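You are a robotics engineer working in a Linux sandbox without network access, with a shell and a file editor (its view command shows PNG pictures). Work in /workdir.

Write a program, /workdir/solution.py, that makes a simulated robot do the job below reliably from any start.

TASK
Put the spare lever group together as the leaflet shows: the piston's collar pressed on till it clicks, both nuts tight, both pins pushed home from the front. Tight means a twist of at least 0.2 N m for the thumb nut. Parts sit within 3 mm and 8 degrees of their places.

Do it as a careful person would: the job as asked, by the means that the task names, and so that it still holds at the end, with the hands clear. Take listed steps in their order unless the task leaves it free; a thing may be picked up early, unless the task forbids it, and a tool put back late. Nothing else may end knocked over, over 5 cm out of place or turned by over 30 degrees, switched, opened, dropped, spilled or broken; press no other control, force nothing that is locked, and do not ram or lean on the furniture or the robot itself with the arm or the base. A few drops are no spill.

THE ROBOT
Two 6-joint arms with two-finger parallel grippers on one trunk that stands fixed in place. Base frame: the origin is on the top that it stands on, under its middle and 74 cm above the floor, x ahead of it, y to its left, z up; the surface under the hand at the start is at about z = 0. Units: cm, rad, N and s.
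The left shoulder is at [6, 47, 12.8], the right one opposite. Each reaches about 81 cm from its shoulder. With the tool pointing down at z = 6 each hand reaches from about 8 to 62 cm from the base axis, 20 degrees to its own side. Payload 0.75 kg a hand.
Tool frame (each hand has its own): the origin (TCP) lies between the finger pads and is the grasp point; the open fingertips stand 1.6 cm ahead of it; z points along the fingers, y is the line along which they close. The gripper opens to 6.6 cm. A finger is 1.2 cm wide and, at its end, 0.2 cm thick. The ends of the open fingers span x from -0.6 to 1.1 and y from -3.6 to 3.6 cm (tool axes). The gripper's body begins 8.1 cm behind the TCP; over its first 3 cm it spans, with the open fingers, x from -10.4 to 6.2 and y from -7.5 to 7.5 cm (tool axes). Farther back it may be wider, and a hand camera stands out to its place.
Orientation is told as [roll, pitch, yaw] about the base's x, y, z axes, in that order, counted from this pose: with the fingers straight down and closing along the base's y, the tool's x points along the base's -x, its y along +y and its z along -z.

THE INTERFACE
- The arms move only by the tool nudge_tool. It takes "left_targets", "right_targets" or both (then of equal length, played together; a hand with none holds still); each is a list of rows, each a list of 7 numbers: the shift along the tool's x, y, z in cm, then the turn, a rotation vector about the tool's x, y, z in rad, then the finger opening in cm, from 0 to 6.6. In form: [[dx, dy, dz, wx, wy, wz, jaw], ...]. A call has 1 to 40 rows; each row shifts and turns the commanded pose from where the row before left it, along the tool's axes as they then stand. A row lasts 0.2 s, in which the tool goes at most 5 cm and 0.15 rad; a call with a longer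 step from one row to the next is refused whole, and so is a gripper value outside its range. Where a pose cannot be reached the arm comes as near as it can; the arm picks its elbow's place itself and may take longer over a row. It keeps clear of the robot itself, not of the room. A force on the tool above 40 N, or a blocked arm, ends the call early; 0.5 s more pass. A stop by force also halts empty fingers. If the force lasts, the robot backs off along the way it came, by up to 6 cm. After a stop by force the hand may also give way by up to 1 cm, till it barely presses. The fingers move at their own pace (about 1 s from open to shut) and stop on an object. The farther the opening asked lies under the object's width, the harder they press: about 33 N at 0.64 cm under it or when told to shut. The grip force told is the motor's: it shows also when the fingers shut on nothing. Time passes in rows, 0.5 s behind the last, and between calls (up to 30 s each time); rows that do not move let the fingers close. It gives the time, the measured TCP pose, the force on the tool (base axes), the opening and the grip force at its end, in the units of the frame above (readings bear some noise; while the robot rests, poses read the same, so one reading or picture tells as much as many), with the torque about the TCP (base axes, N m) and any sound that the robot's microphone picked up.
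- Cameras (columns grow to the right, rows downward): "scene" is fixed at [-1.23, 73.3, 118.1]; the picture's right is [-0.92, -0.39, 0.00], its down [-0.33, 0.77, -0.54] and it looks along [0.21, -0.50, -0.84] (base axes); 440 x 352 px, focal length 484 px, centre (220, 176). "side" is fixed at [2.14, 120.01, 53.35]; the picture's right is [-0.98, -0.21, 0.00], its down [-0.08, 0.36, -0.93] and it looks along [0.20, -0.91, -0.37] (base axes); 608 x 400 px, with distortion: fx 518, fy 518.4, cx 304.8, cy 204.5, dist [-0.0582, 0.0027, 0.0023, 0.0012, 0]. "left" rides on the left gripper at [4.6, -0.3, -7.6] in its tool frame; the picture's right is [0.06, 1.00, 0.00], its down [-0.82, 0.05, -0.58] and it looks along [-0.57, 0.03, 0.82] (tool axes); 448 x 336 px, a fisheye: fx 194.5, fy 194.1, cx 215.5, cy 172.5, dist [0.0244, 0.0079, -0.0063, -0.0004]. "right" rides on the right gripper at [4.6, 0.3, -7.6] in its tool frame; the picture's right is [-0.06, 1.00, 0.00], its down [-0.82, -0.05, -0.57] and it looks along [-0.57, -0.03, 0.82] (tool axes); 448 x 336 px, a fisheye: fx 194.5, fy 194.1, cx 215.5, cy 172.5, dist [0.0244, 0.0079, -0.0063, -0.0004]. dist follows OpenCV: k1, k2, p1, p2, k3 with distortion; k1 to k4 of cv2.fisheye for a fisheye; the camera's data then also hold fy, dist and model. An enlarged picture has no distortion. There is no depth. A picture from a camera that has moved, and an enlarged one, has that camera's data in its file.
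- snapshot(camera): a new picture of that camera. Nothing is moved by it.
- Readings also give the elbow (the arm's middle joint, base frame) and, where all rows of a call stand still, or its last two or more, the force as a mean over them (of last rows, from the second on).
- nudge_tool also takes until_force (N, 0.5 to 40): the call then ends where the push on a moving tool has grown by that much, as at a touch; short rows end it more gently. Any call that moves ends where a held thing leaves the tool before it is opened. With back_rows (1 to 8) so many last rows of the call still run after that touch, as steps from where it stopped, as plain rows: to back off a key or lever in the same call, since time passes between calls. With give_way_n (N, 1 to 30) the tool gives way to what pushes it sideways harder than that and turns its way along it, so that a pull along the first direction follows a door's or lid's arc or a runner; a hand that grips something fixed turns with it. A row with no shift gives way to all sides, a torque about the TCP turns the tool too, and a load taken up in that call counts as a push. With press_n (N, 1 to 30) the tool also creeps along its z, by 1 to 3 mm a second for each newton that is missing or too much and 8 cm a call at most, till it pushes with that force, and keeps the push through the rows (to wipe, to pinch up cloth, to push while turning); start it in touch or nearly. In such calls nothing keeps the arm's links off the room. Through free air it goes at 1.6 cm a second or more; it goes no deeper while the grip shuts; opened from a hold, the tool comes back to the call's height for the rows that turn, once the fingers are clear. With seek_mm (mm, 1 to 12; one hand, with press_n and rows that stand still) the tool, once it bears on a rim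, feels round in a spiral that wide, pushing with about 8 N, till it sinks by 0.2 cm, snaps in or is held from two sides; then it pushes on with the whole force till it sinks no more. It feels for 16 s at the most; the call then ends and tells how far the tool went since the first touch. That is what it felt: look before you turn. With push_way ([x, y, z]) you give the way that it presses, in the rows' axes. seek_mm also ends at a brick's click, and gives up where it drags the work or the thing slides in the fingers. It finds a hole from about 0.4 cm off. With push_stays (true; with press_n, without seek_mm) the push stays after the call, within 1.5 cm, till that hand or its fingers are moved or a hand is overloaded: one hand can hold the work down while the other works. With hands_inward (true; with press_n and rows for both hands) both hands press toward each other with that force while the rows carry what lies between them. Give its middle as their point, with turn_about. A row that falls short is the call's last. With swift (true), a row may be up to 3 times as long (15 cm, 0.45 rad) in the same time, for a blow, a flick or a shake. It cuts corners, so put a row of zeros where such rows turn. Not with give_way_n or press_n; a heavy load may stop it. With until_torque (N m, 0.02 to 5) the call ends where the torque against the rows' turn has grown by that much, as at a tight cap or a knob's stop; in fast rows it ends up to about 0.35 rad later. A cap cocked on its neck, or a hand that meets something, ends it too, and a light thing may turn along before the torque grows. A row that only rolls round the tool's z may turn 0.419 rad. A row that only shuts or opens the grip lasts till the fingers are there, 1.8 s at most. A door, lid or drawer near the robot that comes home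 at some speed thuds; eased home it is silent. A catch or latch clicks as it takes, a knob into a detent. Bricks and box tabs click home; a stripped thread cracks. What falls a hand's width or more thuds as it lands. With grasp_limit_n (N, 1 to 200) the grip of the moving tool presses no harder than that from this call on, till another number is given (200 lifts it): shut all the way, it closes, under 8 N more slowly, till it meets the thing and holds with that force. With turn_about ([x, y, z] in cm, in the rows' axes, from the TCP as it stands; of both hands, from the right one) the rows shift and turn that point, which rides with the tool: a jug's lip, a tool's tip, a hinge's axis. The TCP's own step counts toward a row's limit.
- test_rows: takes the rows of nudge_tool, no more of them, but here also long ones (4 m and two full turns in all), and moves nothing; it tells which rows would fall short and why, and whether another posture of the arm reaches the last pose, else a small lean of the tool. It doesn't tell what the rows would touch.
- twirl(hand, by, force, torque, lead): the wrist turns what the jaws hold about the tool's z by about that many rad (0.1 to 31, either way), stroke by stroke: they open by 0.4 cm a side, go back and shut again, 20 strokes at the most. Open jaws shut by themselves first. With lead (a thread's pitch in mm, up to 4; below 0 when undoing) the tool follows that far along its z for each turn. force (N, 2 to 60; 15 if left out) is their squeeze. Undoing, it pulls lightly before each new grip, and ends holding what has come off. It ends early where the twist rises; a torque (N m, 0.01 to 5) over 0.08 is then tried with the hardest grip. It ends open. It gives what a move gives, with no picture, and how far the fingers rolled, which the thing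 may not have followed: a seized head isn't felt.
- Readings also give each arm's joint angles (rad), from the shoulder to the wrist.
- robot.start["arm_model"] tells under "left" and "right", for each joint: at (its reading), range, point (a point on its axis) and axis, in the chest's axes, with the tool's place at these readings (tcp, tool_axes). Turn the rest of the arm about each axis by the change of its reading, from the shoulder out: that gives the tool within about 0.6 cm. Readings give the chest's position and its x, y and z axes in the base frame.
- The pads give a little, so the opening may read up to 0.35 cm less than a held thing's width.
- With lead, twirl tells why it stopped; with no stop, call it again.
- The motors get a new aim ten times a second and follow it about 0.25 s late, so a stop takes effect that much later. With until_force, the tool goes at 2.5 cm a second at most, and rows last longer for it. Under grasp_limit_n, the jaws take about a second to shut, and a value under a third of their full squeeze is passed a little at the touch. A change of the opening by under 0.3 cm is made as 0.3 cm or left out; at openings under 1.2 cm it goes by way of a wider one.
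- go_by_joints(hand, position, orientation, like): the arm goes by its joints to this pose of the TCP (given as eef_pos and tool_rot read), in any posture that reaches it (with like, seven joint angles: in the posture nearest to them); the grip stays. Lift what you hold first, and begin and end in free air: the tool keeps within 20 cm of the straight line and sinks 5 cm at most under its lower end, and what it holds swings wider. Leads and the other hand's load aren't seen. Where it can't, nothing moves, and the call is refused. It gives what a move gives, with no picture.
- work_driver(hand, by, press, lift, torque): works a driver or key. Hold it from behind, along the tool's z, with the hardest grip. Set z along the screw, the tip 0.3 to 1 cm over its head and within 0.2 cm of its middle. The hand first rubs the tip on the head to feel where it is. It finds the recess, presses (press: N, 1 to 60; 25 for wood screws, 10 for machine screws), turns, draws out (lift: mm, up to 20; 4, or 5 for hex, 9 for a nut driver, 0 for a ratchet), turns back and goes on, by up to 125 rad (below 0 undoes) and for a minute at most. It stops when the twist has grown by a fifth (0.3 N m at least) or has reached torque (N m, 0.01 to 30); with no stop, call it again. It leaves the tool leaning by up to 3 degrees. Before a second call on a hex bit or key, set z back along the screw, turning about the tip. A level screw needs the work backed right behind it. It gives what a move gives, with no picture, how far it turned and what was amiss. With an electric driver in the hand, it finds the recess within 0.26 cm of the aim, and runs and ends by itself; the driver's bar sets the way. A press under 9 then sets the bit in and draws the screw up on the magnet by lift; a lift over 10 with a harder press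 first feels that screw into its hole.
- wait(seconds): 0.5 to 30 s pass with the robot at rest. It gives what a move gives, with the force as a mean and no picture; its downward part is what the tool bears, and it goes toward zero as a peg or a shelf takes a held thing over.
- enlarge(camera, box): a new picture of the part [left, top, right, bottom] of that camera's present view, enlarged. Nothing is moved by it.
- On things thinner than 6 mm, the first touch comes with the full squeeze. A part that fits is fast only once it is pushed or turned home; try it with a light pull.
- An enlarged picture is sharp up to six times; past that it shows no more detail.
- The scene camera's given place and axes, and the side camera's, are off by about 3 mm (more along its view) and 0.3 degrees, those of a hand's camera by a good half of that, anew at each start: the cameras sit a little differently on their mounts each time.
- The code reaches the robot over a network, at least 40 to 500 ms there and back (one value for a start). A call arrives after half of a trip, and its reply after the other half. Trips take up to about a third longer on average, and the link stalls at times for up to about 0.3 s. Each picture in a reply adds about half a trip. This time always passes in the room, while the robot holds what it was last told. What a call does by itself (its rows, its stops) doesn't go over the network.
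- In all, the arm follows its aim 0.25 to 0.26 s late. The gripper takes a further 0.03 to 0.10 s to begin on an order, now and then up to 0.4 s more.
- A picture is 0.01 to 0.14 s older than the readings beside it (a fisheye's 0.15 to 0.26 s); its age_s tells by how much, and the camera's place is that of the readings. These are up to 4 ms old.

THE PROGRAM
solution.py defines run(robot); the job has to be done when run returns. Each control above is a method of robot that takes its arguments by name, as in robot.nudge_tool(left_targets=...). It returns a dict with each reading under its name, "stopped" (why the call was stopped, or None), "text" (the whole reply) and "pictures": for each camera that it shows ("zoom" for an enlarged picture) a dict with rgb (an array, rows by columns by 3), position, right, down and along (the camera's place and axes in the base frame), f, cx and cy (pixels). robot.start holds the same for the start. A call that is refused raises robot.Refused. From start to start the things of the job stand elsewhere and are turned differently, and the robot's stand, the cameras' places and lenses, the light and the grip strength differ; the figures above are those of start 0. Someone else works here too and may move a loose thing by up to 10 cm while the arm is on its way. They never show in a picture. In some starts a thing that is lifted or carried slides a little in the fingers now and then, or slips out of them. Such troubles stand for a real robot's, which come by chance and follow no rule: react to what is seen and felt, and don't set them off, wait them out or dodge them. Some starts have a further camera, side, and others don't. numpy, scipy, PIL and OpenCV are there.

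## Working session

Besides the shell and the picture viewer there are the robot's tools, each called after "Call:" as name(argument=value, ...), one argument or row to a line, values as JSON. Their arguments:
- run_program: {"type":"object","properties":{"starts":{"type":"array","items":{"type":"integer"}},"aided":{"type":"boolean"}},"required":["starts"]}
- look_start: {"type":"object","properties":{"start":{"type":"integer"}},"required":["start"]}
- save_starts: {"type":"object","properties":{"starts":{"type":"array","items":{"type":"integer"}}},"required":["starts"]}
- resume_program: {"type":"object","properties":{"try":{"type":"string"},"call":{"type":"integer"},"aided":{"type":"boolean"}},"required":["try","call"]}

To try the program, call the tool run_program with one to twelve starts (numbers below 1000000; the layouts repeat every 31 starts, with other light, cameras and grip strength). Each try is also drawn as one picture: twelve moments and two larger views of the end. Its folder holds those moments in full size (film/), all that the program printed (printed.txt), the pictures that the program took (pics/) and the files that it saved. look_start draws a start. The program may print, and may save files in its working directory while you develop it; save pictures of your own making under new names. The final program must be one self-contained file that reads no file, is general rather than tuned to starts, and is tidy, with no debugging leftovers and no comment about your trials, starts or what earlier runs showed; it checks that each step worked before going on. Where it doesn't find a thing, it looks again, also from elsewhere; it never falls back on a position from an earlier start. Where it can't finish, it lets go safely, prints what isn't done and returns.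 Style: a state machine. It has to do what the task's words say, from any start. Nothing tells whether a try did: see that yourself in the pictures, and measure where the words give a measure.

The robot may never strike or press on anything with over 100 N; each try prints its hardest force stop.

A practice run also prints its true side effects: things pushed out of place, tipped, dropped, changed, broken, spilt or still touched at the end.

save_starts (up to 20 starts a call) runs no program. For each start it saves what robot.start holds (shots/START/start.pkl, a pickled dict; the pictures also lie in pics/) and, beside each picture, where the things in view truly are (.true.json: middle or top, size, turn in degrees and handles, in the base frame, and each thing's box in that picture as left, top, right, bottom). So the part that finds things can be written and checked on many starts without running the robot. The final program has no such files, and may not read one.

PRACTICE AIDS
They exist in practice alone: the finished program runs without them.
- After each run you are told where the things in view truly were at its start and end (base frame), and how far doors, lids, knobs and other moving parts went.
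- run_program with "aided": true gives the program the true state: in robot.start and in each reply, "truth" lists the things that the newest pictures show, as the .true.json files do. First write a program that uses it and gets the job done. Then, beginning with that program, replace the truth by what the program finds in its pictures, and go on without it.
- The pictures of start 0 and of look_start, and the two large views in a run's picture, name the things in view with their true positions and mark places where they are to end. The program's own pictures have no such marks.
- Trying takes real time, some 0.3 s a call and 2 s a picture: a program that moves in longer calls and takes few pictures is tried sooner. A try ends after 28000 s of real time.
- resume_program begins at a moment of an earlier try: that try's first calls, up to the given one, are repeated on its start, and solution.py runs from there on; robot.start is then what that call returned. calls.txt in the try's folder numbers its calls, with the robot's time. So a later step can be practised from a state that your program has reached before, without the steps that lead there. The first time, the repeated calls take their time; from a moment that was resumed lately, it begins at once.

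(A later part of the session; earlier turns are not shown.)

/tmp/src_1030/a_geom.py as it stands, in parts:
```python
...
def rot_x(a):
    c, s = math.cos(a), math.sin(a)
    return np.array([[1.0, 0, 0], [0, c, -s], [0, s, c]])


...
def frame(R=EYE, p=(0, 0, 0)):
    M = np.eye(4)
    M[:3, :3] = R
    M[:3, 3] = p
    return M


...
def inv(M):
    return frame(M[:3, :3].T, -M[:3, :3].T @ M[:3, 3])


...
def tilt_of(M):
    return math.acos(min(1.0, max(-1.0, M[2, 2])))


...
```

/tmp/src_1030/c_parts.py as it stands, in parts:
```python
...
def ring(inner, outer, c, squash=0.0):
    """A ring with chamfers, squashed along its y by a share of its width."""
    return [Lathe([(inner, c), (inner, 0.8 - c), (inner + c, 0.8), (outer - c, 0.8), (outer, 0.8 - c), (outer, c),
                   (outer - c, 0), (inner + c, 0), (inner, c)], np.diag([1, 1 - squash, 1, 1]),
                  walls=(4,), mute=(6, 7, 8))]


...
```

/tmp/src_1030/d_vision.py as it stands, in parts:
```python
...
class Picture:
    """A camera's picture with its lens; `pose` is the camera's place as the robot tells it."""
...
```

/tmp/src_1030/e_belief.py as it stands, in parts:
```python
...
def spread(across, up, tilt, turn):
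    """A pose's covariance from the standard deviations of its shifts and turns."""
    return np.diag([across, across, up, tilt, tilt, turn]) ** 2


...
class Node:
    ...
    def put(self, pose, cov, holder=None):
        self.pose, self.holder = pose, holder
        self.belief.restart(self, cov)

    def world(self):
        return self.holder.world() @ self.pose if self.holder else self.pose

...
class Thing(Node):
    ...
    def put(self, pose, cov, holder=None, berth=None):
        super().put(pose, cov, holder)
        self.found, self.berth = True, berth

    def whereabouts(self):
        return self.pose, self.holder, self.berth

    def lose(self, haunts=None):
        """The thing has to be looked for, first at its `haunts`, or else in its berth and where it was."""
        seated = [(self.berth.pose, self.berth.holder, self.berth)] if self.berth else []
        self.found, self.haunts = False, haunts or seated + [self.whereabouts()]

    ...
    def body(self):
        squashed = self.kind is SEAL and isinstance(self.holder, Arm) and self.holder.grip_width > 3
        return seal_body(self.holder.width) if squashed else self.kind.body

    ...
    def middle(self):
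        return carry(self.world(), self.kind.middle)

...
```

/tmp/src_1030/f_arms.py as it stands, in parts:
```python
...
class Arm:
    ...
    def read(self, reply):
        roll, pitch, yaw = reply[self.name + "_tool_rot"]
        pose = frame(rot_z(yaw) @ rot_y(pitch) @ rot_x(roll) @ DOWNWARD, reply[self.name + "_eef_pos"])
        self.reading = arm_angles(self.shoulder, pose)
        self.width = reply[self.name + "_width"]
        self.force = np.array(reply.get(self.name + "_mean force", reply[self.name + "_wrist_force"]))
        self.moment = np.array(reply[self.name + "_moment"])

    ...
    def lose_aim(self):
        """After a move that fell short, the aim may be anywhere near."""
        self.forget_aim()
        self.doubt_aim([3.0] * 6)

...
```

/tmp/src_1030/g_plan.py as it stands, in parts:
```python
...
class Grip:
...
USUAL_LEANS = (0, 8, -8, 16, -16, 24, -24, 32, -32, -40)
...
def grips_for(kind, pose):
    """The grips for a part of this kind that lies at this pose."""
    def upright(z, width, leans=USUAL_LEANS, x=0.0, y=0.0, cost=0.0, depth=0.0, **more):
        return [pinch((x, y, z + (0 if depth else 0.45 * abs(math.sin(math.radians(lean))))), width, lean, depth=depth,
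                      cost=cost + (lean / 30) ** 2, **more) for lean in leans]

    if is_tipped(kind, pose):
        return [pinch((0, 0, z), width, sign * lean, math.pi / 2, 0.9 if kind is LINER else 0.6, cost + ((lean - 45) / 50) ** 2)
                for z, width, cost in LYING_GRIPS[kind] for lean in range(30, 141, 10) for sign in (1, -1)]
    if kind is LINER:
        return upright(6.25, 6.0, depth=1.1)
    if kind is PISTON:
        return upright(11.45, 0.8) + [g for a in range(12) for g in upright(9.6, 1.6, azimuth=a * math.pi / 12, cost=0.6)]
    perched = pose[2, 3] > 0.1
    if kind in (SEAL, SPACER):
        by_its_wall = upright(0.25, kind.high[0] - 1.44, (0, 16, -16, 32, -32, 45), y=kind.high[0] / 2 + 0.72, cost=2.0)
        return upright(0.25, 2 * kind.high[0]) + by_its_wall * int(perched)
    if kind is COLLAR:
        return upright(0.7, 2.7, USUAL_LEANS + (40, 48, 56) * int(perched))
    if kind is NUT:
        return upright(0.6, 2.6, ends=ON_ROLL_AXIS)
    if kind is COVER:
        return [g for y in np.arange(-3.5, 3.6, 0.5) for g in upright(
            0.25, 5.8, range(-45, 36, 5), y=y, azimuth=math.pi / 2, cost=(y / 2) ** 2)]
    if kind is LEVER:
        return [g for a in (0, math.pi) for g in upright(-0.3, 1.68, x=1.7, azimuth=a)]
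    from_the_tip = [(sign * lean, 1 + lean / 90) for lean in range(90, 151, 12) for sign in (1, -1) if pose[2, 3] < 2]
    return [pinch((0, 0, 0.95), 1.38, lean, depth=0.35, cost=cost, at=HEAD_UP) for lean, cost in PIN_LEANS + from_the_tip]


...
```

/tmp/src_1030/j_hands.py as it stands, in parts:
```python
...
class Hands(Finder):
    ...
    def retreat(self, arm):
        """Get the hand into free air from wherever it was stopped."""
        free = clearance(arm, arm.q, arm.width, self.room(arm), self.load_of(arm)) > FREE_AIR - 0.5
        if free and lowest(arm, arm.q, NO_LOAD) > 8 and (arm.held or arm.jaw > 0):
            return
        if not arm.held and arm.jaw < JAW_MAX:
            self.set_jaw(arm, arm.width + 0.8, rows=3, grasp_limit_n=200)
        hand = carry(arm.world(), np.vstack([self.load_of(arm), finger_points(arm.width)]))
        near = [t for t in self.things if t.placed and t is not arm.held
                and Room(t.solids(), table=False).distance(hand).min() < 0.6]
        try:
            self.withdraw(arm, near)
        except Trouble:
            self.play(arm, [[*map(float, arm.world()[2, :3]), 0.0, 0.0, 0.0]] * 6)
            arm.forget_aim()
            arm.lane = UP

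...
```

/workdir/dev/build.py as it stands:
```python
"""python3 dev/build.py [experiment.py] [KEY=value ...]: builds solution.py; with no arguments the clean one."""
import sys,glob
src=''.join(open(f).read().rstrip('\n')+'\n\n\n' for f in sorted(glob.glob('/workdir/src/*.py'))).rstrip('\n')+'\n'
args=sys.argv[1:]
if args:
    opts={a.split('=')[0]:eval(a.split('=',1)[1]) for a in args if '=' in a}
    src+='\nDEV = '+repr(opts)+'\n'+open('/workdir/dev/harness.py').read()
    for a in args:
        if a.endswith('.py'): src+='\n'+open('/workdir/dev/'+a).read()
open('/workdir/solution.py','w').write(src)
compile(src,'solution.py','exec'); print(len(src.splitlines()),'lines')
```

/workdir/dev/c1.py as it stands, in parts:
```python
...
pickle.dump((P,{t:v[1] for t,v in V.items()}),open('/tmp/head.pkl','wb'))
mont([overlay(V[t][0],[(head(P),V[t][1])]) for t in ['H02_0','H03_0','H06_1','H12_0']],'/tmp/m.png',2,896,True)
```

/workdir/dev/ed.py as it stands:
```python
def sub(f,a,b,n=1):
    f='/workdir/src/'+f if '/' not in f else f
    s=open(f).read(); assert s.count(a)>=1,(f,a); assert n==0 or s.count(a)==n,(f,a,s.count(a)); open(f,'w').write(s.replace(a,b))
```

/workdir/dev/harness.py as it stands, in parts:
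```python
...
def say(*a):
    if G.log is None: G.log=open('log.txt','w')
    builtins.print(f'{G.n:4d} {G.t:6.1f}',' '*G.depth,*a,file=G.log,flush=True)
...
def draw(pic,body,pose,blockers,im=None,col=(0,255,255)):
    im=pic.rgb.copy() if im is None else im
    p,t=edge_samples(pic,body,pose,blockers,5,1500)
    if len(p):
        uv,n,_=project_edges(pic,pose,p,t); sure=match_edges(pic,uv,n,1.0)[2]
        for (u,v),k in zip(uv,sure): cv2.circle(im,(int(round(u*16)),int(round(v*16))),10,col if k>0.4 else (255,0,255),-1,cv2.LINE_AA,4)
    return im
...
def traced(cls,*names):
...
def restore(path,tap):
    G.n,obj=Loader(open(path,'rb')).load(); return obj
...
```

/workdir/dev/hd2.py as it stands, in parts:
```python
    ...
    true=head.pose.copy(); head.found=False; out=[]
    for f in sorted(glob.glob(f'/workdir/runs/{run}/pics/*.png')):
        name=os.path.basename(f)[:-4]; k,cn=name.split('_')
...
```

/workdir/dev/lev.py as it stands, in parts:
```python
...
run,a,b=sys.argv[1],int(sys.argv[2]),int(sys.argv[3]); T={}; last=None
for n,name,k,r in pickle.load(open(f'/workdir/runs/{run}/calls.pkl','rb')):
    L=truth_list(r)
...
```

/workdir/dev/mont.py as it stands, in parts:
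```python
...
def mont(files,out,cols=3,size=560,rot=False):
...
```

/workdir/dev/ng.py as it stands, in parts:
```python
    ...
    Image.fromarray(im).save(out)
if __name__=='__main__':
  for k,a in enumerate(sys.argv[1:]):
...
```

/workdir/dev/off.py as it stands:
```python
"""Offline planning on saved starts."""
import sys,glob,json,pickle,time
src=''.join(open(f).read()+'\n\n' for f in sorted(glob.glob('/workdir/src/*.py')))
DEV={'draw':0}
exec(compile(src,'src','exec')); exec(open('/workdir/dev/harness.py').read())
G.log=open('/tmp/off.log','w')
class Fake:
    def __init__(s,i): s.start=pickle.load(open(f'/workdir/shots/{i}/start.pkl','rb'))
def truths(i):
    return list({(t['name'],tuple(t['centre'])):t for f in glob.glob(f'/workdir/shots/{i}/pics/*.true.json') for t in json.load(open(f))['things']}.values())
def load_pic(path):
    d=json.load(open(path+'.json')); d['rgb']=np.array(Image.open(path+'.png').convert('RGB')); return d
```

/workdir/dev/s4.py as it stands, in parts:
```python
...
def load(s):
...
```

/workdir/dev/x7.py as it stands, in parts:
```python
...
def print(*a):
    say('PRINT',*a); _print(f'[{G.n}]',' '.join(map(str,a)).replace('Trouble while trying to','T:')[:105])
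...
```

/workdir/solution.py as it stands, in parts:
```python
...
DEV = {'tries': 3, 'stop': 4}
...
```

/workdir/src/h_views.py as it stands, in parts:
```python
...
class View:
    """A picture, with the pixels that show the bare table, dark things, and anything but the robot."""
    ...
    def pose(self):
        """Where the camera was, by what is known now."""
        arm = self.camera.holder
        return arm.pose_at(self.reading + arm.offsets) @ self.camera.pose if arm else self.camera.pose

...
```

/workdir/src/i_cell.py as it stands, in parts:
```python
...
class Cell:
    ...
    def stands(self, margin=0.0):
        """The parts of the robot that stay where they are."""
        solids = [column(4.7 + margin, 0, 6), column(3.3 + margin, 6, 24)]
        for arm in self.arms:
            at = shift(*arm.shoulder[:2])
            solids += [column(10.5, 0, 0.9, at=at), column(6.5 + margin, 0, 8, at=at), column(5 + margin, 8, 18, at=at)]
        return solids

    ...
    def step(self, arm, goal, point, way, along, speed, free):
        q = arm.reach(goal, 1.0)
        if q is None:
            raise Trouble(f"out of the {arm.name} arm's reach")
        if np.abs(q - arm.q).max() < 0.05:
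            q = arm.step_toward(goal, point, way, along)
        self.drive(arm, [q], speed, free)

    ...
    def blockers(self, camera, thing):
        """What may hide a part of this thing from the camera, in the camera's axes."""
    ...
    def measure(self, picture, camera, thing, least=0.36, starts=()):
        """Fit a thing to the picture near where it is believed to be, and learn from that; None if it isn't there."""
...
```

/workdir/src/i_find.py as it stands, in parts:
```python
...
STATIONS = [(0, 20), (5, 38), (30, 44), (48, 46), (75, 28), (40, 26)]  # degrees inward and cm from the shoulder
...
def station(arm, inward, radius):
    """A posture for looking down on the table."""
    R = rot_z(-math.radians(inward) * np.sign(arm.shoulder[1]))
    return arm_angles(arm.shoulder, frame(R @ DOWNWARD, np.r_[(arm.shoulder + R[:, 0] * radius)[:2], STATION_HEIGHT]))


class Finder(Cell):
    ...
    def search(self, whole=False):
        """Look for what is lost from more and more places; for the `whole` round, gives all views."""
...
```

```bash
cd /workdir && cat > /tmp/e.py <<'EOF'
exec(open('dev/ed.py').read())
sub('g_plan.py','''        by_its_wall = upright(0.25, kind.high[0] - 1.44, (0, 16, -16, 32, -32, 45), y=kind.high[0] / 2 + 0.72, cost=2.0)
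        return upright(0.25, 2 * kind.high[0]) + by_its_wall * int(perched)''','''        by_its_wall = upright(0.25, kind.high[0] - 1.44, (0, 16, -16, 32, -32, 45), y=kind.high[0] / 2 + 0.72,
                              cost=2.0 if perched else 4.5)
        return upright(0.25, 2 * kind.high[0], USUAL_LEANS + (48, -48, 60) * int(perched)) + by_its_wall''')
EOF
python3 /tmp/e.py; cat > dev/x14.py <<'EOF'
# resume a clean try with a checkpoint of a dev try on the same start; the step's part has fallen
def fell(job,robot):
    for a in job.cell.arms: a.read(robot.start); a.jaw=a.width; a.lose_aim()
    job.step=next(s for s in job.steps if not s.done); t=job.step.thing
    t.taken_from=t.whereabouts(); t.may_have_fallen=True; t.lose([t.taken_from])
DEV['hook']='fell(job,robot)'
traced(Finder,'spot_perched')
_lk=View.likeliest
def likeliest(self,kind,poses):
    t0=time.process_time(); r=_lk(self,kind,poses)
    say('   likeliest',len(poses),[(p[:3,3].round(1).tolist(),round(math.degrees(tilt_of(p)))) for p in r],f'cpu {time.process_time()-t0:.1f}')
    return r
View.likeliest=likeliest
EOF
grep -n "fell short\|out of reach" runs/092_start1028/log.txt | cut -c1-420; grep -n "TRACE" runs/092_start1028/log.txt; sed -n 60,213p src/f_arms.py; python3 dev/build.py x7.py x14.py tries=4 stop=4 "from_='/workdir/runs/092_start1028/ck_03.pkl'"
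```

```text
546: 245  334.4  PRINT Trouble while trying to put the spacer ring on: the left arm fell short
534: 242  330.3  TRACE play < drive < travel < approach < bring < fit
544: 245  334.4  TRACE play < retreat < recover
        self.fingers = Node(belief, np.eye(4), spread(0.03, 0.03, 0.004, 0.004), self)

    def read(self, reply):
        roll, pitch, yaw = reply[self.name + "_tool_rot"]
        pose = frame(rot_z(yaw) @ rot_y(pitch) @ rot_x(roll) @ DOWNWARD, reply[self.name + "_eef_pos"])
        self.reading = arm_angles(self.shoulder, pose)
        self.width = reply[self.name + "_width"]
        self.force = np.array(reply.get(self.name + "_mean force", reply[self.name + "_wrist_force"]))
        self.moment = np.array(reply[self.name + "_moment"])

    @property
    def q(self):
        return self.reading + self.offsets

    def band(self, q):
        return self.friction * usual_band(q)

    def pose_at(self, q):
        return arm_frames(self.shoulder, q)[0]

    def world(self):
        return self.pose_at(self.q)

    def slopes(self, point):
        slopes = np.zeros((6, len(self.belief.cov)))
        _, points, axes = arm_frames(self.shoulder, self.q)
        slopes[:, self.slot] = np.vstack([np.cross(axes, point - np.array(points)).T, np.transpose(axes)])
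        return slopes

    def correct(self, step):
        self.offsets = self.offsets + step

    def burden(self, q):
        """What the shoulder bears of the arm's own weight and of the payload that plans reckon with, in kg cm."""
        outward = math.cos(q[1] + q[2]) * math.cos(q[3]) * math.sin(q[4]) + math.sin(q[1] + q[2]) * math.cos(q[4])
        return (2.2 + self.payload) * wrist_reach(q) + (0.4 + self.payload) * outward * (HAND + PINCH[2])

    def excess(self, q):
        """The share of the slack that a posture uses up: at a joint, near the waist, with the elbow out, or in strength."""
        reading = q - self.offsets
        outward = UPPER_ARM * math.sin(q[1]) * math.sin(q[0]) * np.sign(self.shoulder[1])
        return max((np.maximum(JOINT_LOW - reading, reading - JOINT_HIGH) / JOINT_SLACK).max(),
                   (WRIST_FROM_WAIST - wrist_reach(q)) / 3, outward - ELBOW_OUTWARD, (self.burden(q) - SHOULDER_LIFTS) / 5)

    def reach(self, pose, slack=0.0):
        """The joint angles for a true pose, or None if they would use more than this share of the slack."""
        q = arm_angles(self.shoulder, pose)
        return q if self.excess(q) <= slack else None

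    def outline_at(self, q, width):
        """Points on the fingers, on the rest of the hand and along the arm's middle line, in the base frame."""
        pose, points, _ = arm_frames(self.shoulder, q)
        links = np.vstack([np.linspace(points[1], points[2], 7)[4:], np.linspace(points[2], points[3], 9)])
        return carry(pose, finger_points(width)), carry(pose, PALM_SKIN), links

    def solids(self):
        pose, points, _ = arm_frames(self.shoulder, self.q)
        solids = posed(pose, PALM + [block(-2.9, 2.5, -6.1, 6.1, -7.7, 1.6)])
        for a, b in ((points[1], points[2]), (points[2], points[3])):
            solids.append(column(5.0, -4.0, norm(b - a) + 3.0, at=frame(turn_onto(UP, unit(b - a)), a)))
        return solids

    def jacobian(self, point):
        return self.slopes(point)[:, self.slot]

    def forget_aim(self):
        """After a move that the robot ended itself, the aim is only known to lie within the band."""
        self.aim, self.way = self.reading.copy(), np.zeros(6)
        self.drag_cov[:6] = self.drag_cov[:, :6] = 0
        self.drag_cov[:6, :6] = np.diag(self.band(self.q) ** 2)

    def lose_aim(self):
        """After a move that fell short, the aim may be anywhere near."""
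        self.forget_aim()
        self.doubt_aim([3.0] * 6)

    def doubt_aim(self, degrees):
        self.drag_cov[:6, :6] += np.diag(np.radians(degrees) ** 2)

    def rows_through(self, postures, speed):
        """Rows along straight lines in joint space, with the aim of each joint that moves led by its friction."""
        here = self.reading
        aims = [self.pose_at(self.aim)]
        for q in postures:
            change = q - self.offsets - here
            self.way = np.sign(change) * (np.abs(change) > 3e-4)
            lead = self.way * self.band(q)
            for count in itertools.count(max(1, int(np.abs(change).max() / 0.14))):
                t = np.arange(1, count + 1) / count
                t = t if count < 4 or len(postures) > 4 else t - 0.1 * np.sin(2 * math.pi * t)
                leg = [self.pose_at(here + change * s + lead) for s in t]
                steps = [gap(a, b) for a, b in zip([self.pose_at(here + lead)] + leg, leg)]
                if all(norm(s[:3]) < speed and norm(s[3:]) < 0.135 for s in steps):
                    break
            aims, here = aims + leg, here + change
            self.aim = here + lead
        return rows_between(aims)

    def rows_to_rest(self):
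        """A row that takes the friction's lead out of the aim, so that the joints do not creep on."""
        led, self.aim = self.aim, self.reading.copy()
        return rows_between([self.pose_at(led), self.pose_at(self.aim)])

    def scatter(self):
        """The covariance by which the joints' aim differs from call to call."""
        back = np.linalg.inv(self.jacobian(self.world()[:3, 3]))
        return back @ spread(0.06, 0.06, 0.002, 0.002) @ back.T

    def book(self, far, free):
        """Learn from where the joints came to rest: each one that was driven trails its aim by its band."""
        scatter = self.scatter()
        self.drag_cov[:6, :6] += scatter * (0.08 if free else 0.4) + far * np.diag(self.USUAL_SAG ** 2)
        self.drag_cov[6:, 6:] += far * np.diag([0.12, 0.05, 0.12, 0.12, 0.12, 0.12]) ** 2
        driven = self.way != 0
        if driven.any():
            H = np.c_[np.eye(6), -np.diag(self.way * usual_band(self.q))][driven]
            gain = self.drag_cov @ H.T @ np.linalg.inv(H @ self.drag_cov @ H.T + scatter[driven][:, driven])
            step = gain @ (self.reading - self.aim + self.way * self.band(self.q))[driven]
            self.drag_cov -= gain @ H @ self.drag_cov
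            self.aim = self.aim + step[:6]
            self.friction = np.clip(self.friction + step[6:] * free, 0.4, 1.9)

    def step_toward(self, goal, point, way, along):
        """The posture that brings `point` surest onto its goal; friction holds the joints that are not driven.

        `along` is the error along `way` that is as bad as half a millimetre across it.
        """
        here = self.world()
        spot = carry(here, point)
        weights = np.zeros((6, 6))
        weights[:3, :3] = (EYE - np.outer(way, way)) / 0.05 + np.outer(way, way) / along
        weights[3:, 3:] = EYE / 0.009
        slopes = weights @ self.jacobian(spot)
        wanted = weights @ np.r_[carry(goal, point) - spot, gap(here, goal)[3:]]
        scatter, usual = self.scatter(), usual_band(self.q)
        shaken = np.clip(1 - 0.6 * self.band(self.q) / np.sqrt(np.diag(scatter)), 0, 1)
        options = []
        for used in itertools.product((False, True), repeat=6):
            used, change = np.array(used), np.zeros(6)
            change[used] = np.linalg.lstsq(slopes[:, used], wanted, rcond=None)[0]
            H = slopes @ (np.c_[np.eye(6), -np.diag(np.sign(change) * usual)] * used[:, None])
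            S = slopes * np.where(used, 1, shaken)
            doubt = np.trace(H @ self.drag_cov @ H.T + S @ scatter @ S.T)
            options.append((norm(slopes @ change - wanted) ** 2 + doubt, change))
        return self.q + min(options, key=lambda o: o[0])[1]


def rows_between(poses):
    """The rows that take the tool from the first pose through the others."""
    steps = []
    for a, b in zip(poses, poses[1:]):
        count = int(max(norm(gap(a, b)[:3]) / 4.8, norm(gap(a, b)[3:]) / 0.148)) + 1
        steps += [inv(blend(a, b, i / count)) @ blend(a, b, (i + 1) / count) for i in range(count)]
    return [[*map(float, s[:3, 3]), *map(float, rotvec(s[:3, :3]))] for s in steps]
3117 lines
```

Call:
resume_program(
  try="091_start1028",
  call=276,
  aided=true,
)

```text
start 1028: the program ran to its end; ended at 549 s after 110 calls; force stops 0; side effects: none; picture: runs/093_start1028/film.png
truly, at the start (base frame, cm): spare group head middle [36.8, -7.1, 7.9], turned 12.0 degrees; cylinder liner middle [37.6, 12.2, 3.2], turned 84.0 degrees; piston middle [43.7, 23.6, 6.4], turned -108.0 degrees; piston seal middle [21.6, 22.0, 0.4], turned 66.0 degrees; piston seal middle [13.9, 1.3, 0.4], turned -15.0 degrees; spacer ring middle [30.5, 26.8, 0.4], turned 137.0 degrees; cylinder cover middle [35.6, -24.0, 2.3], turned -95.0 degrees; hand lever middle [46.5, -31.5, 3.9], turned -95.0 degrees; cross pin middle [37.7, -33.7, 3.4], turned -95.0 degrees; cross pin middle [37.3, -38.7, 3.4], turned -95.0 degrees; piston collar middle [25.7, 14.2, 0.8], turned -96.0 degrees; thumb nut middle [26.0, -31.9, 1.6], turned 175.0 degrees; thumb nut middle [27.4, -38.4, 1.6], turned -95.0 degrees; crank nut middle [41.6, 43.4, 16.3], turned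 -90.0 degrees; mill hopper middle [41.6, 43.4, 11.5], turned -90.0 degrees; mill crank middle [41.6, 39.2, 16.3], turned -90.0 degrees
truly, at the end (base frame, cm): spare group head middle [36.8, -7.1, 7.9], turned 12.0 degrees; cylinder liner middle [32.9, -7.9, 6.4], turned 173.0 degrees; piston middle [32.9, -7.9, 9.4], turned 12.0 degrees; piston seal middle [21.6, 22.0, 0.4], turned 66.0 degrees; piston seal middle [32.9, -7.9, 5.6], turned -16.0 degrees; spacer ring middle [32.9, -8.0, 6.4], turned 41.0 degrees; cylinder cover middle [35.6, -24.0, 2.3], turned -95.0 degrees; hand lever middle [46.5, -31.5, 3.9], turned -95.0 degrees; cross pin middle [37.7, -33.7, 3.4], turned -95.0 degrees; cross pin middle [37.3, -38.7, 3.4], turned -95.0 degrees; piston collar middle [25.7, 14.2, 0.8], turned -96.0 degrees; thumb nut middle [26.0, -31.9, 1.6], turned 175.0 degrees; thumb nut middle [27.4, -38.4, 1.6], turned -95.0 degrees; crank nut middle [41.6, 43.4, 16.3], turned -90.0 degrees; mill crank middle [41.6, 39.2, 16.3], turned -90.0 degrees; mill hopper middle [41.6, 43.4, 11.5], turned -90.0 degrees
[281] T: put the spacer ring on: the right arm stopped in row 7 (right hand): the held thing left the tool; the
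[336] Not done: put the second seal on; put the collar on; press the collar till it clicks; put the cover on; s
calls 336 t 549.0 real 196 cpu 16
```

```bash
cd /workdir && cat > /tmp/e.py <<'EOF'
exec(open('dev/ed.py').read())
sub('j_hands.py',"and (arm.held or arm.jaw > 0):","and (arm.held or arm.jaw > 0 or arm.width < 0.2):")
EOF
python3 /tmp/e.py; python3 dev/build.py x7.py x14.py tries=2 stop=4 "from_='/workdir/runs/092_start1033/ck_03.pkl'"
```

```text
3117 lines
```

Call:
resume_program(
  try="091_start1033",
  call=473,
  aided=true,
)

```text
start 1033: the program ran to its end; ended at 742 s after 127 calls; force stops 0; side effects: none; picture: runs/094_start1033/film.png
truly, at the start (base frame, cm): spare group head middle [36.3, 4.2, 7.9], turned -90.0 degrees; cylinder liner middle [44.6, 23.1, 3.2], turned 109.0 degrees; piston middle [44.7, 34.4, 6.4], turned -83.0 degrees; piston seal middle [13.1, 35.6, 0.4], turned -31.0 degrees; piston seal middle [23.8, 10.5, 0.4], turned -175.0 degrees; spacer ring middle [22.0, 21.5, 0.4], turned 154.0 degrees; cylinder cover middle [30.3, -17.8, 2.3], turned -111.0 degrees; hand lever middle [38.6, -28.1, 3.9], turned -111.0 degrees; cross pin middle [29.5, -27.7, 3.4], turned -111.0 degrees; cross pin middle [27.7, -32.4, 3.4], turned -111.0 degrees; piston collar middle [33.5, 23.2, 0.8], turned -76.0 degrees; thumb nut middle [20.5, -23.6, 1.6], turned -111.0 degrees; thumb nut middle [18.8, -30.2, 1.6], turned -149.0 degrees; parts board middle [30.2, -24.8, 2.4], turned -111.0 degrees; lever group leaflet middle [64.0, 4.4, 13.3], turned -90.0 degrees; mill crank middle [41.6, 49.2, 16.3], turned -90.0 degrees
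truly, at the end (base frame, cm): spare group head middle [36.3, 4.2, 7.9], turned -90.0 degrees; cylinder liner middle [36.3, 8.2, 6.4], turned 33.0 degrees; piston middle [36.3, 8.2, 9.4], turned 90.0 degrees; piston seal middle [13.1, 35.6, 0.4], turned -31.0 degrees; spacer ring middle [36.1, 10.6, 10.9], turned -87.0 degrees; cylinder cover middle [30.3, -17.8, 2.3], turned -111.0 degrees; hand lever middle [38.6, -28.1, 3.9], turned -111.0 degrees; cross pin middle [29.5, -27.7, 3.4], turned -111.0 degrees; cross pin middle [27.7, -32.4, 3.4], turned -111.0 degrees; piston collar middle [33.5, 23.2, 0.8], turned -76.0 degrees; thumb nut middle [20.5, -23.6, 1.6], turned -111.0 degrees; thumb nut middle [18.8, -30.2, 1.6], turned -149.0 degrees; mill crank middle [41.6, 49.2, 16.3], turned -90.0 degrees; crank nut middle [41.6, 53.4, 16.3], turned -90.0 degrees; mill hopper middle [41.6, 53.4, 11.5], turned -90.0 degrees; ring burr middle [41.6, 53.4, 8.0], turned -90.0 degrees
[287] T: put the spacer ring on: the spacer ring is not where it was
[327] T: put the spacer ring on: the spacer ring is not where it was
[329] Not done: put the spacer ring on; put the second seal on; put the collar on; press the collar till it cli
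calls 329 t 741.7 real 294 cpu 38
```

```bash
cd /workdir && grep -v "^ *[0-9]* *[0-9.]* *\. nudge\|rate(\|  -> \|seen_at\|NONE" runs/094_start1033/log.txt | cut -c1-230 | head -70
```

```text
 202    0.0  STATE search | put the spacer ring on | real 185 cpu 1
 202    0.0  search()
 203  606.8   search_with(left)
 204  606.8    spot_perched(left,spacer ring)
 204  606.8    spot(left,spacer ring,_)
 204  606.8   search_with(right)
 205  606.8    spot_perched(right,spacer ring)
 205  606.8    spot(right,spacer ring,_)
 205  606.8   search_with(scene)
 206  606.8    spot_perched(scene,spacer ring)
 207  606.8       see group head OK score 0.62 n 618 chi 3.6 off [ 0.08 -0.09  0.14] [0.1 0.  0.3] sd 0.14 err [ 0.3  -0.06  0.04] tilt 0.1/0 yaw -90.8/-90.0 cpu 0.2
 207  606.8        likeliest 2927 [([37.6, -1.5, 2.6], 34), ([36.1, -0.3, 1.3], 0), ([40.3, 4.8, 9.1], 40)] cpu 0.1
 208  606.8       see spacer ring REJECTED score 0.31 n 106 chi 16.8 off [ 0.09  0.78 -0.14] [-15.4  -6.    7.3] sd 0.32 err [ 4.33 -6.06 -1.51] tilt 40.1/125 yaw 0.0/-87.0 cpu 0.2
 209  606.8       see parts board OK score 0.77 n 529 chi 1.4 off [-0.14  0.01 -0.03] [ 0.  -0.  -0.1] sd 0.16  cpu 0.1
 209  606.8        likeliest 8174 [([20.9, -22.7, 1.9], 23), ([32.0, -23.6, 2.0], 29), ([32.9, -22.1, 2.3], 40)] cpu 0.1
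 210  606.8       see spacer ring REJECTED score 0.15 n 252 chi 7.2 off [ 0.11 -0.4   0.08] [ 4.5  8.5 -9.5] sd 0.34 err [-15.11 -33.14  -8.65] tilt 22.9/125 yaw 0.0/-87.0 cpu 0.2
 211  606.8       see spacer ring REJECTED score 0.25 n 84 chi 3.1 off [0.06 0.16 0.02] [ 1.3  6.2 -7.2] sd 0.34 err [ -4.15 -34.37  -8.59] tilt 28.6/125 yaw 0.0/-87.0 cpu 0.2
 212  606.8       see spacer ring REJECTED score 0.27 n 90 chi 0.6 off [ 0.04 -0.14  0.03] [-2.2 -1.6  1.9] sd 0.34 err [ -3.17 -32.95  -8.26] tilt 40.1/125 yaw 0.0/-87.0 cpu 0.2
 213  606.8       see seal OK score 0.81 n 281 chi 1.9 off [ 0.09  0.13 -0.06] [-0.1 -0.1  0.2] sd 0.13 err [ 0.45  0.06 -0.01] tilt 0.0/0 yaw -0.0/-31.0 cpu 0.1
 213  606.8        likeliest 693 [] cpu 0.0
 214  606.8       see collar OK score 0.83 n 234 chi 0.1 off [ 0.   -0.    0.01] [ 0.1 -0.   0. ] sd 0.10 err [0.38 0.02 0.01] tilt 0.1/0 yaw -0.0/-76.0 cpu 0.1
 214  606.8        likeliest 620 [] cpu 0.0
 215  606.8       see spacer ring REJECTED score 0.00 n 337 chi 0.0 off [ 0.03  0.02 -0.02] [-0. -0.  0.] sd 0.23 err [-13.69  11.13 -10.48] tilt 0.1/125 yaw 0.0/-87.0 cpu 0.1
 216  606.8       see spacer ring REJECTED score 0.01 n 338 chi 0.1 off [-0.29 -0.13  0.14] [ 0.2  0.1 -0.1] sd 1.01 err [-13.69  11.13 -10.48] tilt 0.1/125 yaw 0.0/-87.0 cpu 0.2
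 216  606.8    spot(scene,spacer ring,_)
 217  606.8    spot(scene,spacer ring,_,parts board)
 217  606.8        rate scene spacer ring [ 16.84 -27.94] 0.05 edges 0.13
 217  606.8        rate scene spacer ring [ 44.11 -19.07] 0.06 edges 0.14
 217  606.8        rate scene spacer ring [ 23.7  -10.87] 0.06 edges 0.14
 217  606.8        rate scene spacer ring [ 28.52 -12.81] 0.07 edges 0.16
 217  606.8        rate scene spacer ring [ 26.3  -11.91] 0.05 edges 0.14
 217  606.8        rate scene spacer ring [ 41.51 -18.03] 0.07 edges 0.19
 217  606.8   search_with(side)
 218  606.8    spot_perched(side,spacer ring)
 219  606.8       see group head OK score 0.66 n 832 chi 1.8 off [-0.09  0.02  0.03] [ 0.1 -0.2 -0. ] sd 0.17 err [ 0.27 -0.1   0.04] tilt 0.1/0 yaw -90.7/-90.0 cpu 0.2
 219  606.8        likeliest 2952 [([40.3, 2.6, 2.6], 34), ([42.4, -2.8, 1.0], 23), ([39.7, 2.0, 1.3], 0)] cpu 0.1
 220  606.8       see parts board OK score 0.52 n 607 chi 5.7 off [-0.12  0.02  0.07] [-0.1 -0.1 -0.4] sd 0.20  cpu 0.2
 220  606.8        likeliest 8180 [([37.7, -19.1, 2.0], 29), ([36.8, -20.3, 2.1], 34), ([44.0, -24.8, 1.1], 29)] cpu 0.2
 221  606.8       see spacer ring REJECTED score 0.52 n 236 chi 2.7 off [ 0.43  0.25 -0.04] [-2.8  1.5 -3.1] sd 0.35 err [  1.81 -29.81  -8.59] tilt 28.6/125 yaw 0.0/-87.0 cpu 0.2
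 222  606.8       see spacer ring REJECTED score 0.30 n 136 chi 1.5 off [0.35 0.12 0.04] [ 3.1  0.7 -1.6] sd 0.36 err [  0.94 -31.02  -8.44] tilt 34.4/125 yaw 0.0/-87.0 cpu 0.3
 223  606.8       see collar OK score 0.80 n 302 chi 0.3 off [ 0.02 -0.02  0.04] [-0.1 -0.   0.1] sd 0.12 err [ 0.35 -0.02  0.01] tilt 0.0/0 yaw -0.0/-76.0 cpu 0.1
 223  606.8        likeliest 620 [] cpu 0.1
 224  606.8       see spacer ring REJECTED score 0.01 n 453 chi 0.2 off [ 0.07 -0.01  0.03] [-0.1 -0.1  0.2] sd 0.24 err [-13.69  11.13 -10.48] tilt 0.1/125 yaw 0.0/-87.0 cpu 0.1
 225  606.8       see spacer ring REJECTED score 0.01 n 453 chi 0.3 off [-0.43 -0.07  0.12] [-0.5 -0.1  0.3] sd 1.01 err [-13.69  11.13 -10.48] tilt 0.1/125 yaw 0.0/-87.0 cpu 0.3
 225  606.8    spot(side,spacer ring,_)
 226  606.8    spot(side,spacer ring,_,parts board)
 226  606.8        rate side spacer ring [ 32.22 -14.33] 0.12 edges 0.22
 226  606.8        rate side spacer ring [ 34.45 -15.22] 0.09 edges 0.19
 226  606.8        rate side spacer ring [ 36.68 -16.11] 0.10 edges 0.20
 226  606.8   park(right)
 226  606.8   travel(left,_)
 227  623.4   search_with(left)
 228  623.4    spot_perched(left,spacer ring)
 228  623.4    spot(left,spacer ring,_)
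 228  623.4   search_with(scene)
 229  623.4    spot_perched(scene,spacer ring)
 230  623.4       see group head OK score 0.63 n 622 chi 0.8 off [ 0.02 -0.03  0.05] [ 0.1 -0.   0.1] sd 0.12 err [ 0.22 -0.14  0.04] tilt 0.1/0 yaw -90.8/-90.0 cpu 0.1
 230  623.4        likeliest 2961 [([36.1, 0.2, 1.3], 0), ([37.6, -1.6, 2.6], 34), ([40.3, 4.7, 9.1], 40)] cpu 0.1
 231  623.4       see spacer ring REJECTED score 0.31 n 106 chi 16.9 off [ 0.06  0.79 -0.15] [-15.4  -6.    7.2] sd 0.32 err [ 4.25 -6.15 -1.51] tilt 40.1/125 yaw 0.0/-87.0 cpu 0.2
 232  623.4       see parts board OK score 0.77 n 529 chi 0.4 off [-0.08 -0.01 -0.02] [-0. -0. -0.] sd 0.14  cpu 0.1
 232  623.4        likeliest 8184 [([32.0, -23.6, 1.9], 29), ([20.9, -22.7, 1.9], 23), ([32.3, -22.1, 2.4], 40)] cpu 0.1
 233  623.4       see spacer ring REJECTED score 0.54 n 54 chi 17.9 off [0.5  1.1  0.05] [-8.   1.9 -2.2] sd 0.34 err [ -4.14 -34.41  -8.61] tilt 28.6/125 yaw 0.0/-87.0 cpu 0.2
 234  623.4       see spacer ring REJECTED score 0.15 n 252 chi 4.8 off [ 0.07 -0.39  0.11] [ 6.3  5.5 -6. ] sd 0.34 err [-15.11 -33.19  -8.63] tilt 22.9/125 yaw 0.0/-87.0 cpu 0.2
 235  623.4       see spacer ring REJECTED score 0.41 n 76 chi 6.3 off [0.31 0.67 0.03] [ 2.9  1.5 -1.7] sd 0.33 err [ -3.87 -32.98  -8.18] tilt 40.1/125 yaw 0.0/-87.0 cpu 0.2
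 236  623.4       see seal OK score 0.81 n 281 chi 0.5 off [ 0.05  0.05 -0.01] [-0.1 -0.1  0.1] sd 0.11 err [ 0.41  0.06 -0.01] tilt 0.0/0 yaw -0.0/-31.0 cpu 0.1
 236  623.4        likeliest 692 [] cpu 0.1
 237  623.4       see collar OK score 0.84 n 235 chi 0.1 off [0. 0. 0.] [ 0.2 -0.   0. ] sd 0.10 err [ 0.35 -0.03  0.01] tilt 0.1/0 yaw -0.0/-76.0 cpu 0.1
 237  623.4        likeliest 620 [] cpu 0.0
 238  623.4       see spacer ring REJECTED score 0.00 n 337 chi 0.4 off [ 0.12  0.06 -0.05] [-0. -0.  0.] sd 0.23 err [-13.69  11.13 -10.48] tilt 0.1/125 yaw 0.0/-87.0 cpu 0.1
 239  623.4       see spacer ring REJECTED score 0.01 n 337 chi 0.3 off [-0.22 -0.22  0.26] [-0.7 -0.1  0.1] sd 1.01 err [-13.69  11.13 -10.48] tilt 0.1/125 yaw 0.0/-87.0 cpu 0.2
```

```bash
cd /workdir && grep "spacer ring OK\|STATE\|PRINT" runs/094_start1033/log.txt | cut -c1-230 | head -30; grep -n "def edge_nearness" -B3 -A22 src/d_vision.py; grep -n "^def locate" -A45 src/d_vision.py
```

```text
 202    0.0  STATE search | put the spacer ring on | real 185 cpu 1
 279  663.9       see spacer ring OK score 0.95 n 49 chi 1.4 off [-0.01 -0.1   0.02] [-6.1  1.5 -1.7] sd 0.32 err [  1.41 -12.51  -7.97] tilt 40.8/125 yaw 0.3/-87.0 cpu 0.1
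 279  663.9  STATE fetch | put the spacer ring on | real 245 cpu 19
 287  687.0  PRINT Trouble while trying to put the spacer ring on: the spacer ring is not where it was
 287  687.0  STATE recover | put the spacer ring on | real 256 cpu 24
 287  687.0  STATE search | put the spacer ring on | real 256 cpu 24
 321  716.6       see spacer ring OK score 1.00 n 42 chi 1.3 off [-0.04 -0.07  0.01] [-5.9  1.5 -1.7] sd 0.32 err [  1.33 -12.57  -7.98] tilt 40.6/125 yaw 0.2/-87.0 cpu 0.2
 321  716.6  STATE fetch | put the spacer ring on | real 282 cpu 33
 327  733.0  PRINT Trouble while trying to put the spacer ring on: the spacer ring is not where it was
 327  733.0  STATE recover | put the spacer ring on | real 292 cpu 38
 327  733.0  STATE give_up | put the spacer ring on | real 292 cpu 38
 327  733.0  STATE finish | put the spacer ring on | real 292 cpu 38
 329  741.7  PRINT Not done: put the spacer ring on; put the second seal on; put the collar on; press the collar till it clicks; put the cover on; start a thumb nut; run a thumb nut down; start a thumb nut; run a thumb nut down; t
65-            self._maps[blur] = np.array(maps)
66-        return self._maps[blur]
67-
68:    def edge_nearness(self, uv, normal, blur):
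69-        """How near each of these pixels is to an edge across its normal; middling for those outside the picture."""
70-        bins = np.round(np.arctan2(normal[..., 1], normal[..., 0]) / math.pi * self.BINS).astype(int) % self.BINS
71-        u, v = np.moveaxis(np.round(uv).astype(int), -1, 0)
72-        inside = (v >= 0) & (v < self.height) & (u >= 0) & (u < self.width)
73-        return np.where(inside, self.edge_maps(blur)[bins, v * inside, u * inside], 0.25)
74-
75-    def edges_across(self, uv, normal, reach):
76-        """The strength, from 0 to 1, and the exact offset of the edges on each normal within reach."""
77-        offsets = np.arange(-reach - 1, reach + 2, dtype=np.float32)
78-        along = np.c_[-normal[:, 1], normal[:, 0]]
79-        spots = uv[:, None] + normal[:, None] * offsets[None, :, None]
80-        gx, gy = (sum(cv2.remap(g, (spots + along[:, None] * s).astype(np.float32), None, cv2.INTER_LINEAR)
81-                      for s in (-1.5, 0, 1.5)) / 3 for g in self.gradient)
82-        nx, ny = normal[:, 0, None, None], normal[:, 1, None, None]
83-        across = np.linalg.norm(gx * nx + gy * ny, axis=2)
84-        aside = np.linalg.norm(gy * nx - gx * ny, axis=2)[:, 1:-1]
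85-        before, here, after = across[:, :-2], across[:, 1:-1], across[:, 2:]
86-        peak = (here > before) & (here >= after)
87-        fine = 0.5 * (before - after) / np.minimum(before - 2 * here + after, -1e-6)
88-        strength = peak * here ** 2 / (here ** 2 + 4.0 ** 2) * np.exp(-(np.arctan2(aside, here) / 0.45) ** 2)
89-        strength *= (here / (here + 25.0)) ** 0.3 * 1.25
90-        return np.minimum(strength, 1), offsets[1:-1] + np.clip(fine, -0.5, 0.5)
174:def locate(picture, body, guess, spread, blockers=(), starts=None, tries=3):
175-    """The best fit of a body near a guess, in the camera's axes; None if the picture does not show it."""
176-    if starts is None:
177-        starts = [guess] + [nudged(guess, sign * s) for s in unsure_steps(picture, body, guess, spread)
178-                            for sign in (1, -1)]
179-    found = sorted((c for pose in starts for c in slide(picture, body, pose, spread, blockers, 2)), key=lambda c: -c[0])
180-    fits = [refine(picture, body, pose, guess, spread, blockers) for _, pose in found[:tries]]
181-    fits = [f for f in fits if f]
182-    prior = np.linalg.inv(spread)
183-    return max(fits, key=lambda f: f.score - 0.002 * gap(f.pose, guess) @ prior @ gap(f.pose, guess), default=None)
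184-
185-
186-def unsure_steps(picture, body, pose, spread):
187-    """Likely steps of the pose that change the outline by more than a slide."""
188-    points, tangents = edge_samples(picture, body, pose, (), 10, 150)
189-    if len(points) < 8:
190-        return []
191-    slopes = [edge_slopes(picture, pose, points, np.tile(e, (len(points), 1))) for e in np.eye(2)]
192-    bend = np.vstack([s - s.mean(0) for s in slopes]) / math.sqrt(len(points))
193-    root = np.linalg.cholesky(spread)
194-    _, size, ways = np.linalg.svd(bend @ root, full_matrices=False)
195-    return [root @ way * k for s, way in zip(size[:3], ways) for k in ((0.8, 1.7) if s > 5 else (1.2,)) if s > 2]
196-
197-
```

```bash
cd /workdir && grep -B1 "likeliest 2[89]\|likeliest 3[0-9][0-9][0-9]" runs/094_start1033/log.txt | grep "group head" | awk '{print $1}' | tr '\n' ' '; ls runs/094_start1033/*.pkl; cat dev/pe.py; ls runs/094_start1033/pics | head; sed -n 1,30p runs/094_start1033/calls.txt | tail -3; grep -n "spot_perched(" runs/094_start1033/log.txt | awk '{print $2,$4}' | tr '\n' ' '
```

```text
207 219 230 250 265 278 291 298 308 320 runs/094_start1033/calls.pkl
runs/094_start1033/ck_t287.pkl
runs/094_start1033/ck_t327.pkl
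exec(open('/workdir/dev/off.py').read())
import random
def fam(kind):
    w=2*kind.high[0] if kind is not COLLAR else 2.7; z=0.25 if kind is not COLLAR else 0.7
    def up(z,width,leans,y=0.0,at=np.eye(4)): return [pinch((0,y,z+0.45*abs(math.sin(math.radians(l)))),width,l,at=at) for l in leans]
    F={'usual':up(z,w,USUAL_LEANS),'steep':up(z,w,(40,48,56,-48))}
    if kind is not COLLAR: F['wall']=up(0.25,0.95,(0,16,-16,32,-32,45),y=1.925)
    return F
rng=np.random.default_rng(0); tot={}
for s in (252,255,257,258,259,260,261,263):
    job=restore(f'/workdir/runs/069_start{s}/ck_02.pkl',None); cell=job.cell
    for kind in (SEAL,COLLAR):
        thing=next(t for t in cell.things if t.kind is kind); known=[t for t in cell.things if t is not thing]
        P=perches(kind,job.head,[x for t in known for x in t.solids()])
        loc=np.array([carry(inv(job.head.world()),p[:3,3]) for p in P]); P=P[(np.linalg.norm(loc[:,:2],axis=1)>1.2)&(loc[:,2]<11)]
        rooms=cell.rooms(thing); cell.reckon_with(0.1)
        for p in P[rng.permutation(len(P))[:10]]:
            res=[k for k,gs in fam(kind).items() if any(stand_to_take(arm,kind,p,g,room,None,9.0) for g in gs for arm,room in rooms.items())]
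            print(s,kind.name,carry(inv(job.head.world()),p[:3,3]).round(1),round(math.degrees(tilt_of(p))),res,flush=True) if 'usual' not in res else 0
            key=(kind.name,res[0] if res else None); tot[key]=tot.get(key,0)+1
print(tot)
523_left.json
523_left.png
524_right.json
524_right.png
525_scene.json
525_scene.png
526_zoom.json
526_zoom.png
527_zoom.json
527_zoom.png
28 39.9 s snapshot
29 42.0 s enlarge
30 44.3 s nudge_tool
204 spot_perched(left,spacer 205 spot_perched(right,spacer 206 spot_perched(scene,spacer 218 spot_perched(side,spacer 228 spot_perched(left,spacer 229 spot_perched(scene,spacer 243 spot_perched(left,spacer 247 spot_perched(left,spacer 249 spot_perched(scene,spacer 264 spot_perched(left,spacer 273 spot_perched(left,spacer 277 spot_perched(scene,spacer 289 spot_perched(left,spacer 290 spot_perched(right,spacer 297 spot_perched(scene,spacer 307 spot_perched(side,spacer 318 spot_perched(left,spacer 319 spot_perched(scene,spacer 
```

```bash
cd /workdir && grep -h "FELL" runs/0[6-9]*/log.txt | grep -c . ; grep "FELL" runs/0[6-9]*/log.txt | python3 -c "
import sys,re,ast
n=0
for l in sys.stdin:
    m=re.search(r'runs/(\S+?)/log.txt: *(\d+).*FELL (.*?) (found|LOST) calls (\d+) (.*)',l)
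    if not m or m.group(3) not in('seal','spacer ring','collar'): continue
    n+=1
    ts=ast.literal_eval(m.group(6))
    odd=[t for t in ts if (t[0][2]>0.9 or t[1]>5) and not (abs(t[2][0])<.5 and abs(t[2][1])<.5)]
    if odd or m.group(4)=='LOST': print(m.group(1),m.group(2),m.group(3),m.group(4),m.group(5),[(t[2],t[1]) for t in odd])
print(n)
"
```

```text
158
068_start245 608 seal found 13 [([4.9, 9.5, 0.4], 180)]
069_start252 260 seal LOST 90 [([6.5, -2.0, 1.8], 180)]
069_start253 233 seal found 8 [([-14.4, 13.1, 0.4], 180)]
069_start253 254 seal found 7 [([-14.6, 13.9, 0.4], 180)]
069_start253 408 seal found 6 [([-9.8, 41.9, 0.4], 180), ([-0.8, -0.2, 4.2], 180)]
069_start253 431 seal found 10 [([-7.8, 33.5, 0.4], 180), ([-0.8, -0.2, 4.2], 180)]
069_start253 450 seal found 6 [([-10.0, 33.2, 0.4], 180), ([-0.8, -0.2, 4.2], 180)]
069_start254 187 seal found 9 [([-9.0, 9.4, 0.4], 180)]
069_start254 208 seal found 7 [([-8.0, 10.1, 0.4], 180)]
069_start254 229 seal found 7 [([-7.5, 9.5, 0.4], 180)]
069_start254 340 spacer ring found 6 [([-4.3, -18.3, 0.5], 6)]
069_start254 394 seal found 6 [([0.8, -0.1, 4.2], 180)]
069_start254 418 seal found 10 [([0.8, -11.0, 0.3], 180), ([0.8, -0.1, 4.2], 180)]
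069_start254 439 seal found 7 [([-0.2, -13.5, 0.5], 174), ([0.8, -0.1, 4.2], 180)]
069_start255 273 seal found 17 [([-6.4, 7.8, 1.1], 162)]
069_start256 169 seal found 6 [([0.7, -31.5, 0.4], 180)]
069_start256 188 seal found 6 [([-1.4, -30.9, 0.4], 180)]
069_start256 227 seal found 26 [([2.1, -38.8, 0.9], 167)]
069_start256 410 seal found 10 [([-0.2, -29.3, 0.5], 180)]
069_start256 461 seal found 6 [([5.5, -36.4, 0.5], 180)]
069_start256 679 collar LOST 116 [([-8.5, -12.7, 0.8], 180)]
069_start257 208 seal found 11 [([4.4, -23.6, 0.4], 180)]
069_start257 236 seal found 14 [([-0.0, -3.8, 9.7], 172)]
069_start257 380 seal found 10 [([-0.1, -5.3, 9.5], 180), ([-24.1, -18.3, 0.3], 180)]
069_start257 401 seal found 8 [([-0.2, -5.3, 9.5], 180)]
069_start257 423 seal found 8 [([-0.2, -5.3, 9.5], 180), ([-32.8, -13.6, 0.3], 180)]
069_start257 583 collar LOST 84 [([-7.4, 5.9, 1.6], 27)]
069_start258 223 seal found 8 [([-9.2, -13.4, 0.8], 170)]
069_start258 398 seal found 9 [([-22.4, -22.8, 0.4], 180), ([-0.1, -0.5, 4.2], 180)]
069_start258 443 seal found 6 [([-0.0, -0.5, 4.2], 180)]
069_start258 593 collar LOST 97 [([-8.1, 0.3, 1.6], 24)]
069_start259 180 seal found 7 [([-16.6, -18.5, 0.3], 180)]
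069_start259 293 seal LOST 98 [([-7.4, -5.8, 1.2], 158)]
069_start260 292 seal LOST 93 [([0.5, -4.1, 9.8], 8)]
069_start261 197 seal found 6 [([-0.1, -37.0, 0.5], 180)]
069_start261 219 seal found 9 [([-0.2, -30.7, 0.5], 180)]
069_start261 410 spacer ring LOST 114 [([-4.3, -19.2, 1.5], 31)]
069_start262 228 seal found 8 [([14.0, 25.2, 0.5], 180)]
069_start262 512 seal LOST 107 [([-11.7, 41.0, 2.3], 90)]
069_start263 428 seal found 10 [([-5.3, -16.8, 0.4], 180)]
069_start263 448 seal found 6 [([-4.6, -16.6, 0.4], 180)]
91
```

```bash
cd /workdir && cat > dev/pv.py <<'EOF'
exec(open('/workdir/dev/off.py').read())
import os
def views_of(run,ck,calls):
    job=restore(f'/workdir/runs/{run}/ck_{ck}.pkl',None); cell=job.cell
    C=[c for c in pickle.load(open(f'/workdir/runs/{run}/calls.pkl','rb')) if c[1] in('enlarge','snapshot')]
    F=[f for f in sorted(glob.glob(f'/workdir/runs/{run}/pics/*.png'),key=lambda f:int(os.path.basename(f).split('_')[0])) if not os.path.basename(f).startswith('000')]
    F=F[-len(C):]
    for c,f in zip(C,F):
        if c[0] in calls:
            pic=Picture(load_pic(f[:-4])); cam=next(x for x in [a.camera for a in cell.arms]+cell.fixed_cameras if x.name==c[2]['camera'])
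            for a in cell.arms: a.reading=station(a,*STATIONS[0]); a.width=6.6
            if cam.holder:
                P=[r for r in pickle.load(open(f'/workdir/runs/{run}/calls.pkl','rb')) if r[0]<c[0] and cam.name+'_eef_pos' in r[3]]
                if P: cam.holder.read(P[-1][3])
            yield job,c[0],f,View(pic,cam,cell.stands())
if __name__=='__main__':
    V=list(views_of('094_start1033','t287',(207,219,230,250,265,278,291,308,320)))
    sys.path.insert(0,'/workdir/dev'); from mont import mont
    job=V[0][0]; cell=job.cell; ring=job.step.thing
    ims=[]
    for job,n,f,view in views_of('094_start1033','t287',(207,219,265,278,291,308)):
        cell=job.cell; ring=job.step.thing
        cell.measure(view.picture,view.camera,job.head,0.3)
        R=rot_x(math.radians(55)); true=frame(R,np.array([36.1+.25,10.6-.1,10.9])-R[:,2]*.4)
        ring.put(true,spread(.3,.25,.1,.01))
        fit=cell.measure(view.picture,view.camera,ring,0.1)
        print(n,view.camera.name,fit and (round(fit.score,2),fit.count,ring.middle(),math.degrees(tilt_of(ring.world()))))
        ims.append(draw(view.picture,ring.body(),inv(view.pose())@ring.world(),cell.blockers(view.camera,ring)))
    mont(ims,'/tmp/m.png',3,448)
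EOF
python3 dev/pv.py
```

```text
207 scene (0.53, 53, array([36.43, 10.51, 10.89]), 56.375162968870136)
219 side (0.7, 78, array([36.36, 10.49, 10.91]), 55.23653376022522)
265 left (0.56, 117, array([36.42, 10.49, 10.94]), 55.60863586837815)
278 scene (0.58, 53, array([36.35, 10.5 , 10.92]), 55.55580042992338)
291 right (0.78, 60, array([36.31, 10.23, 10.87]), 56.32566784999825)
308 side (0.71, 77, array([36.29, 10.45, 10.9 ]), 55.229953873380104)
```

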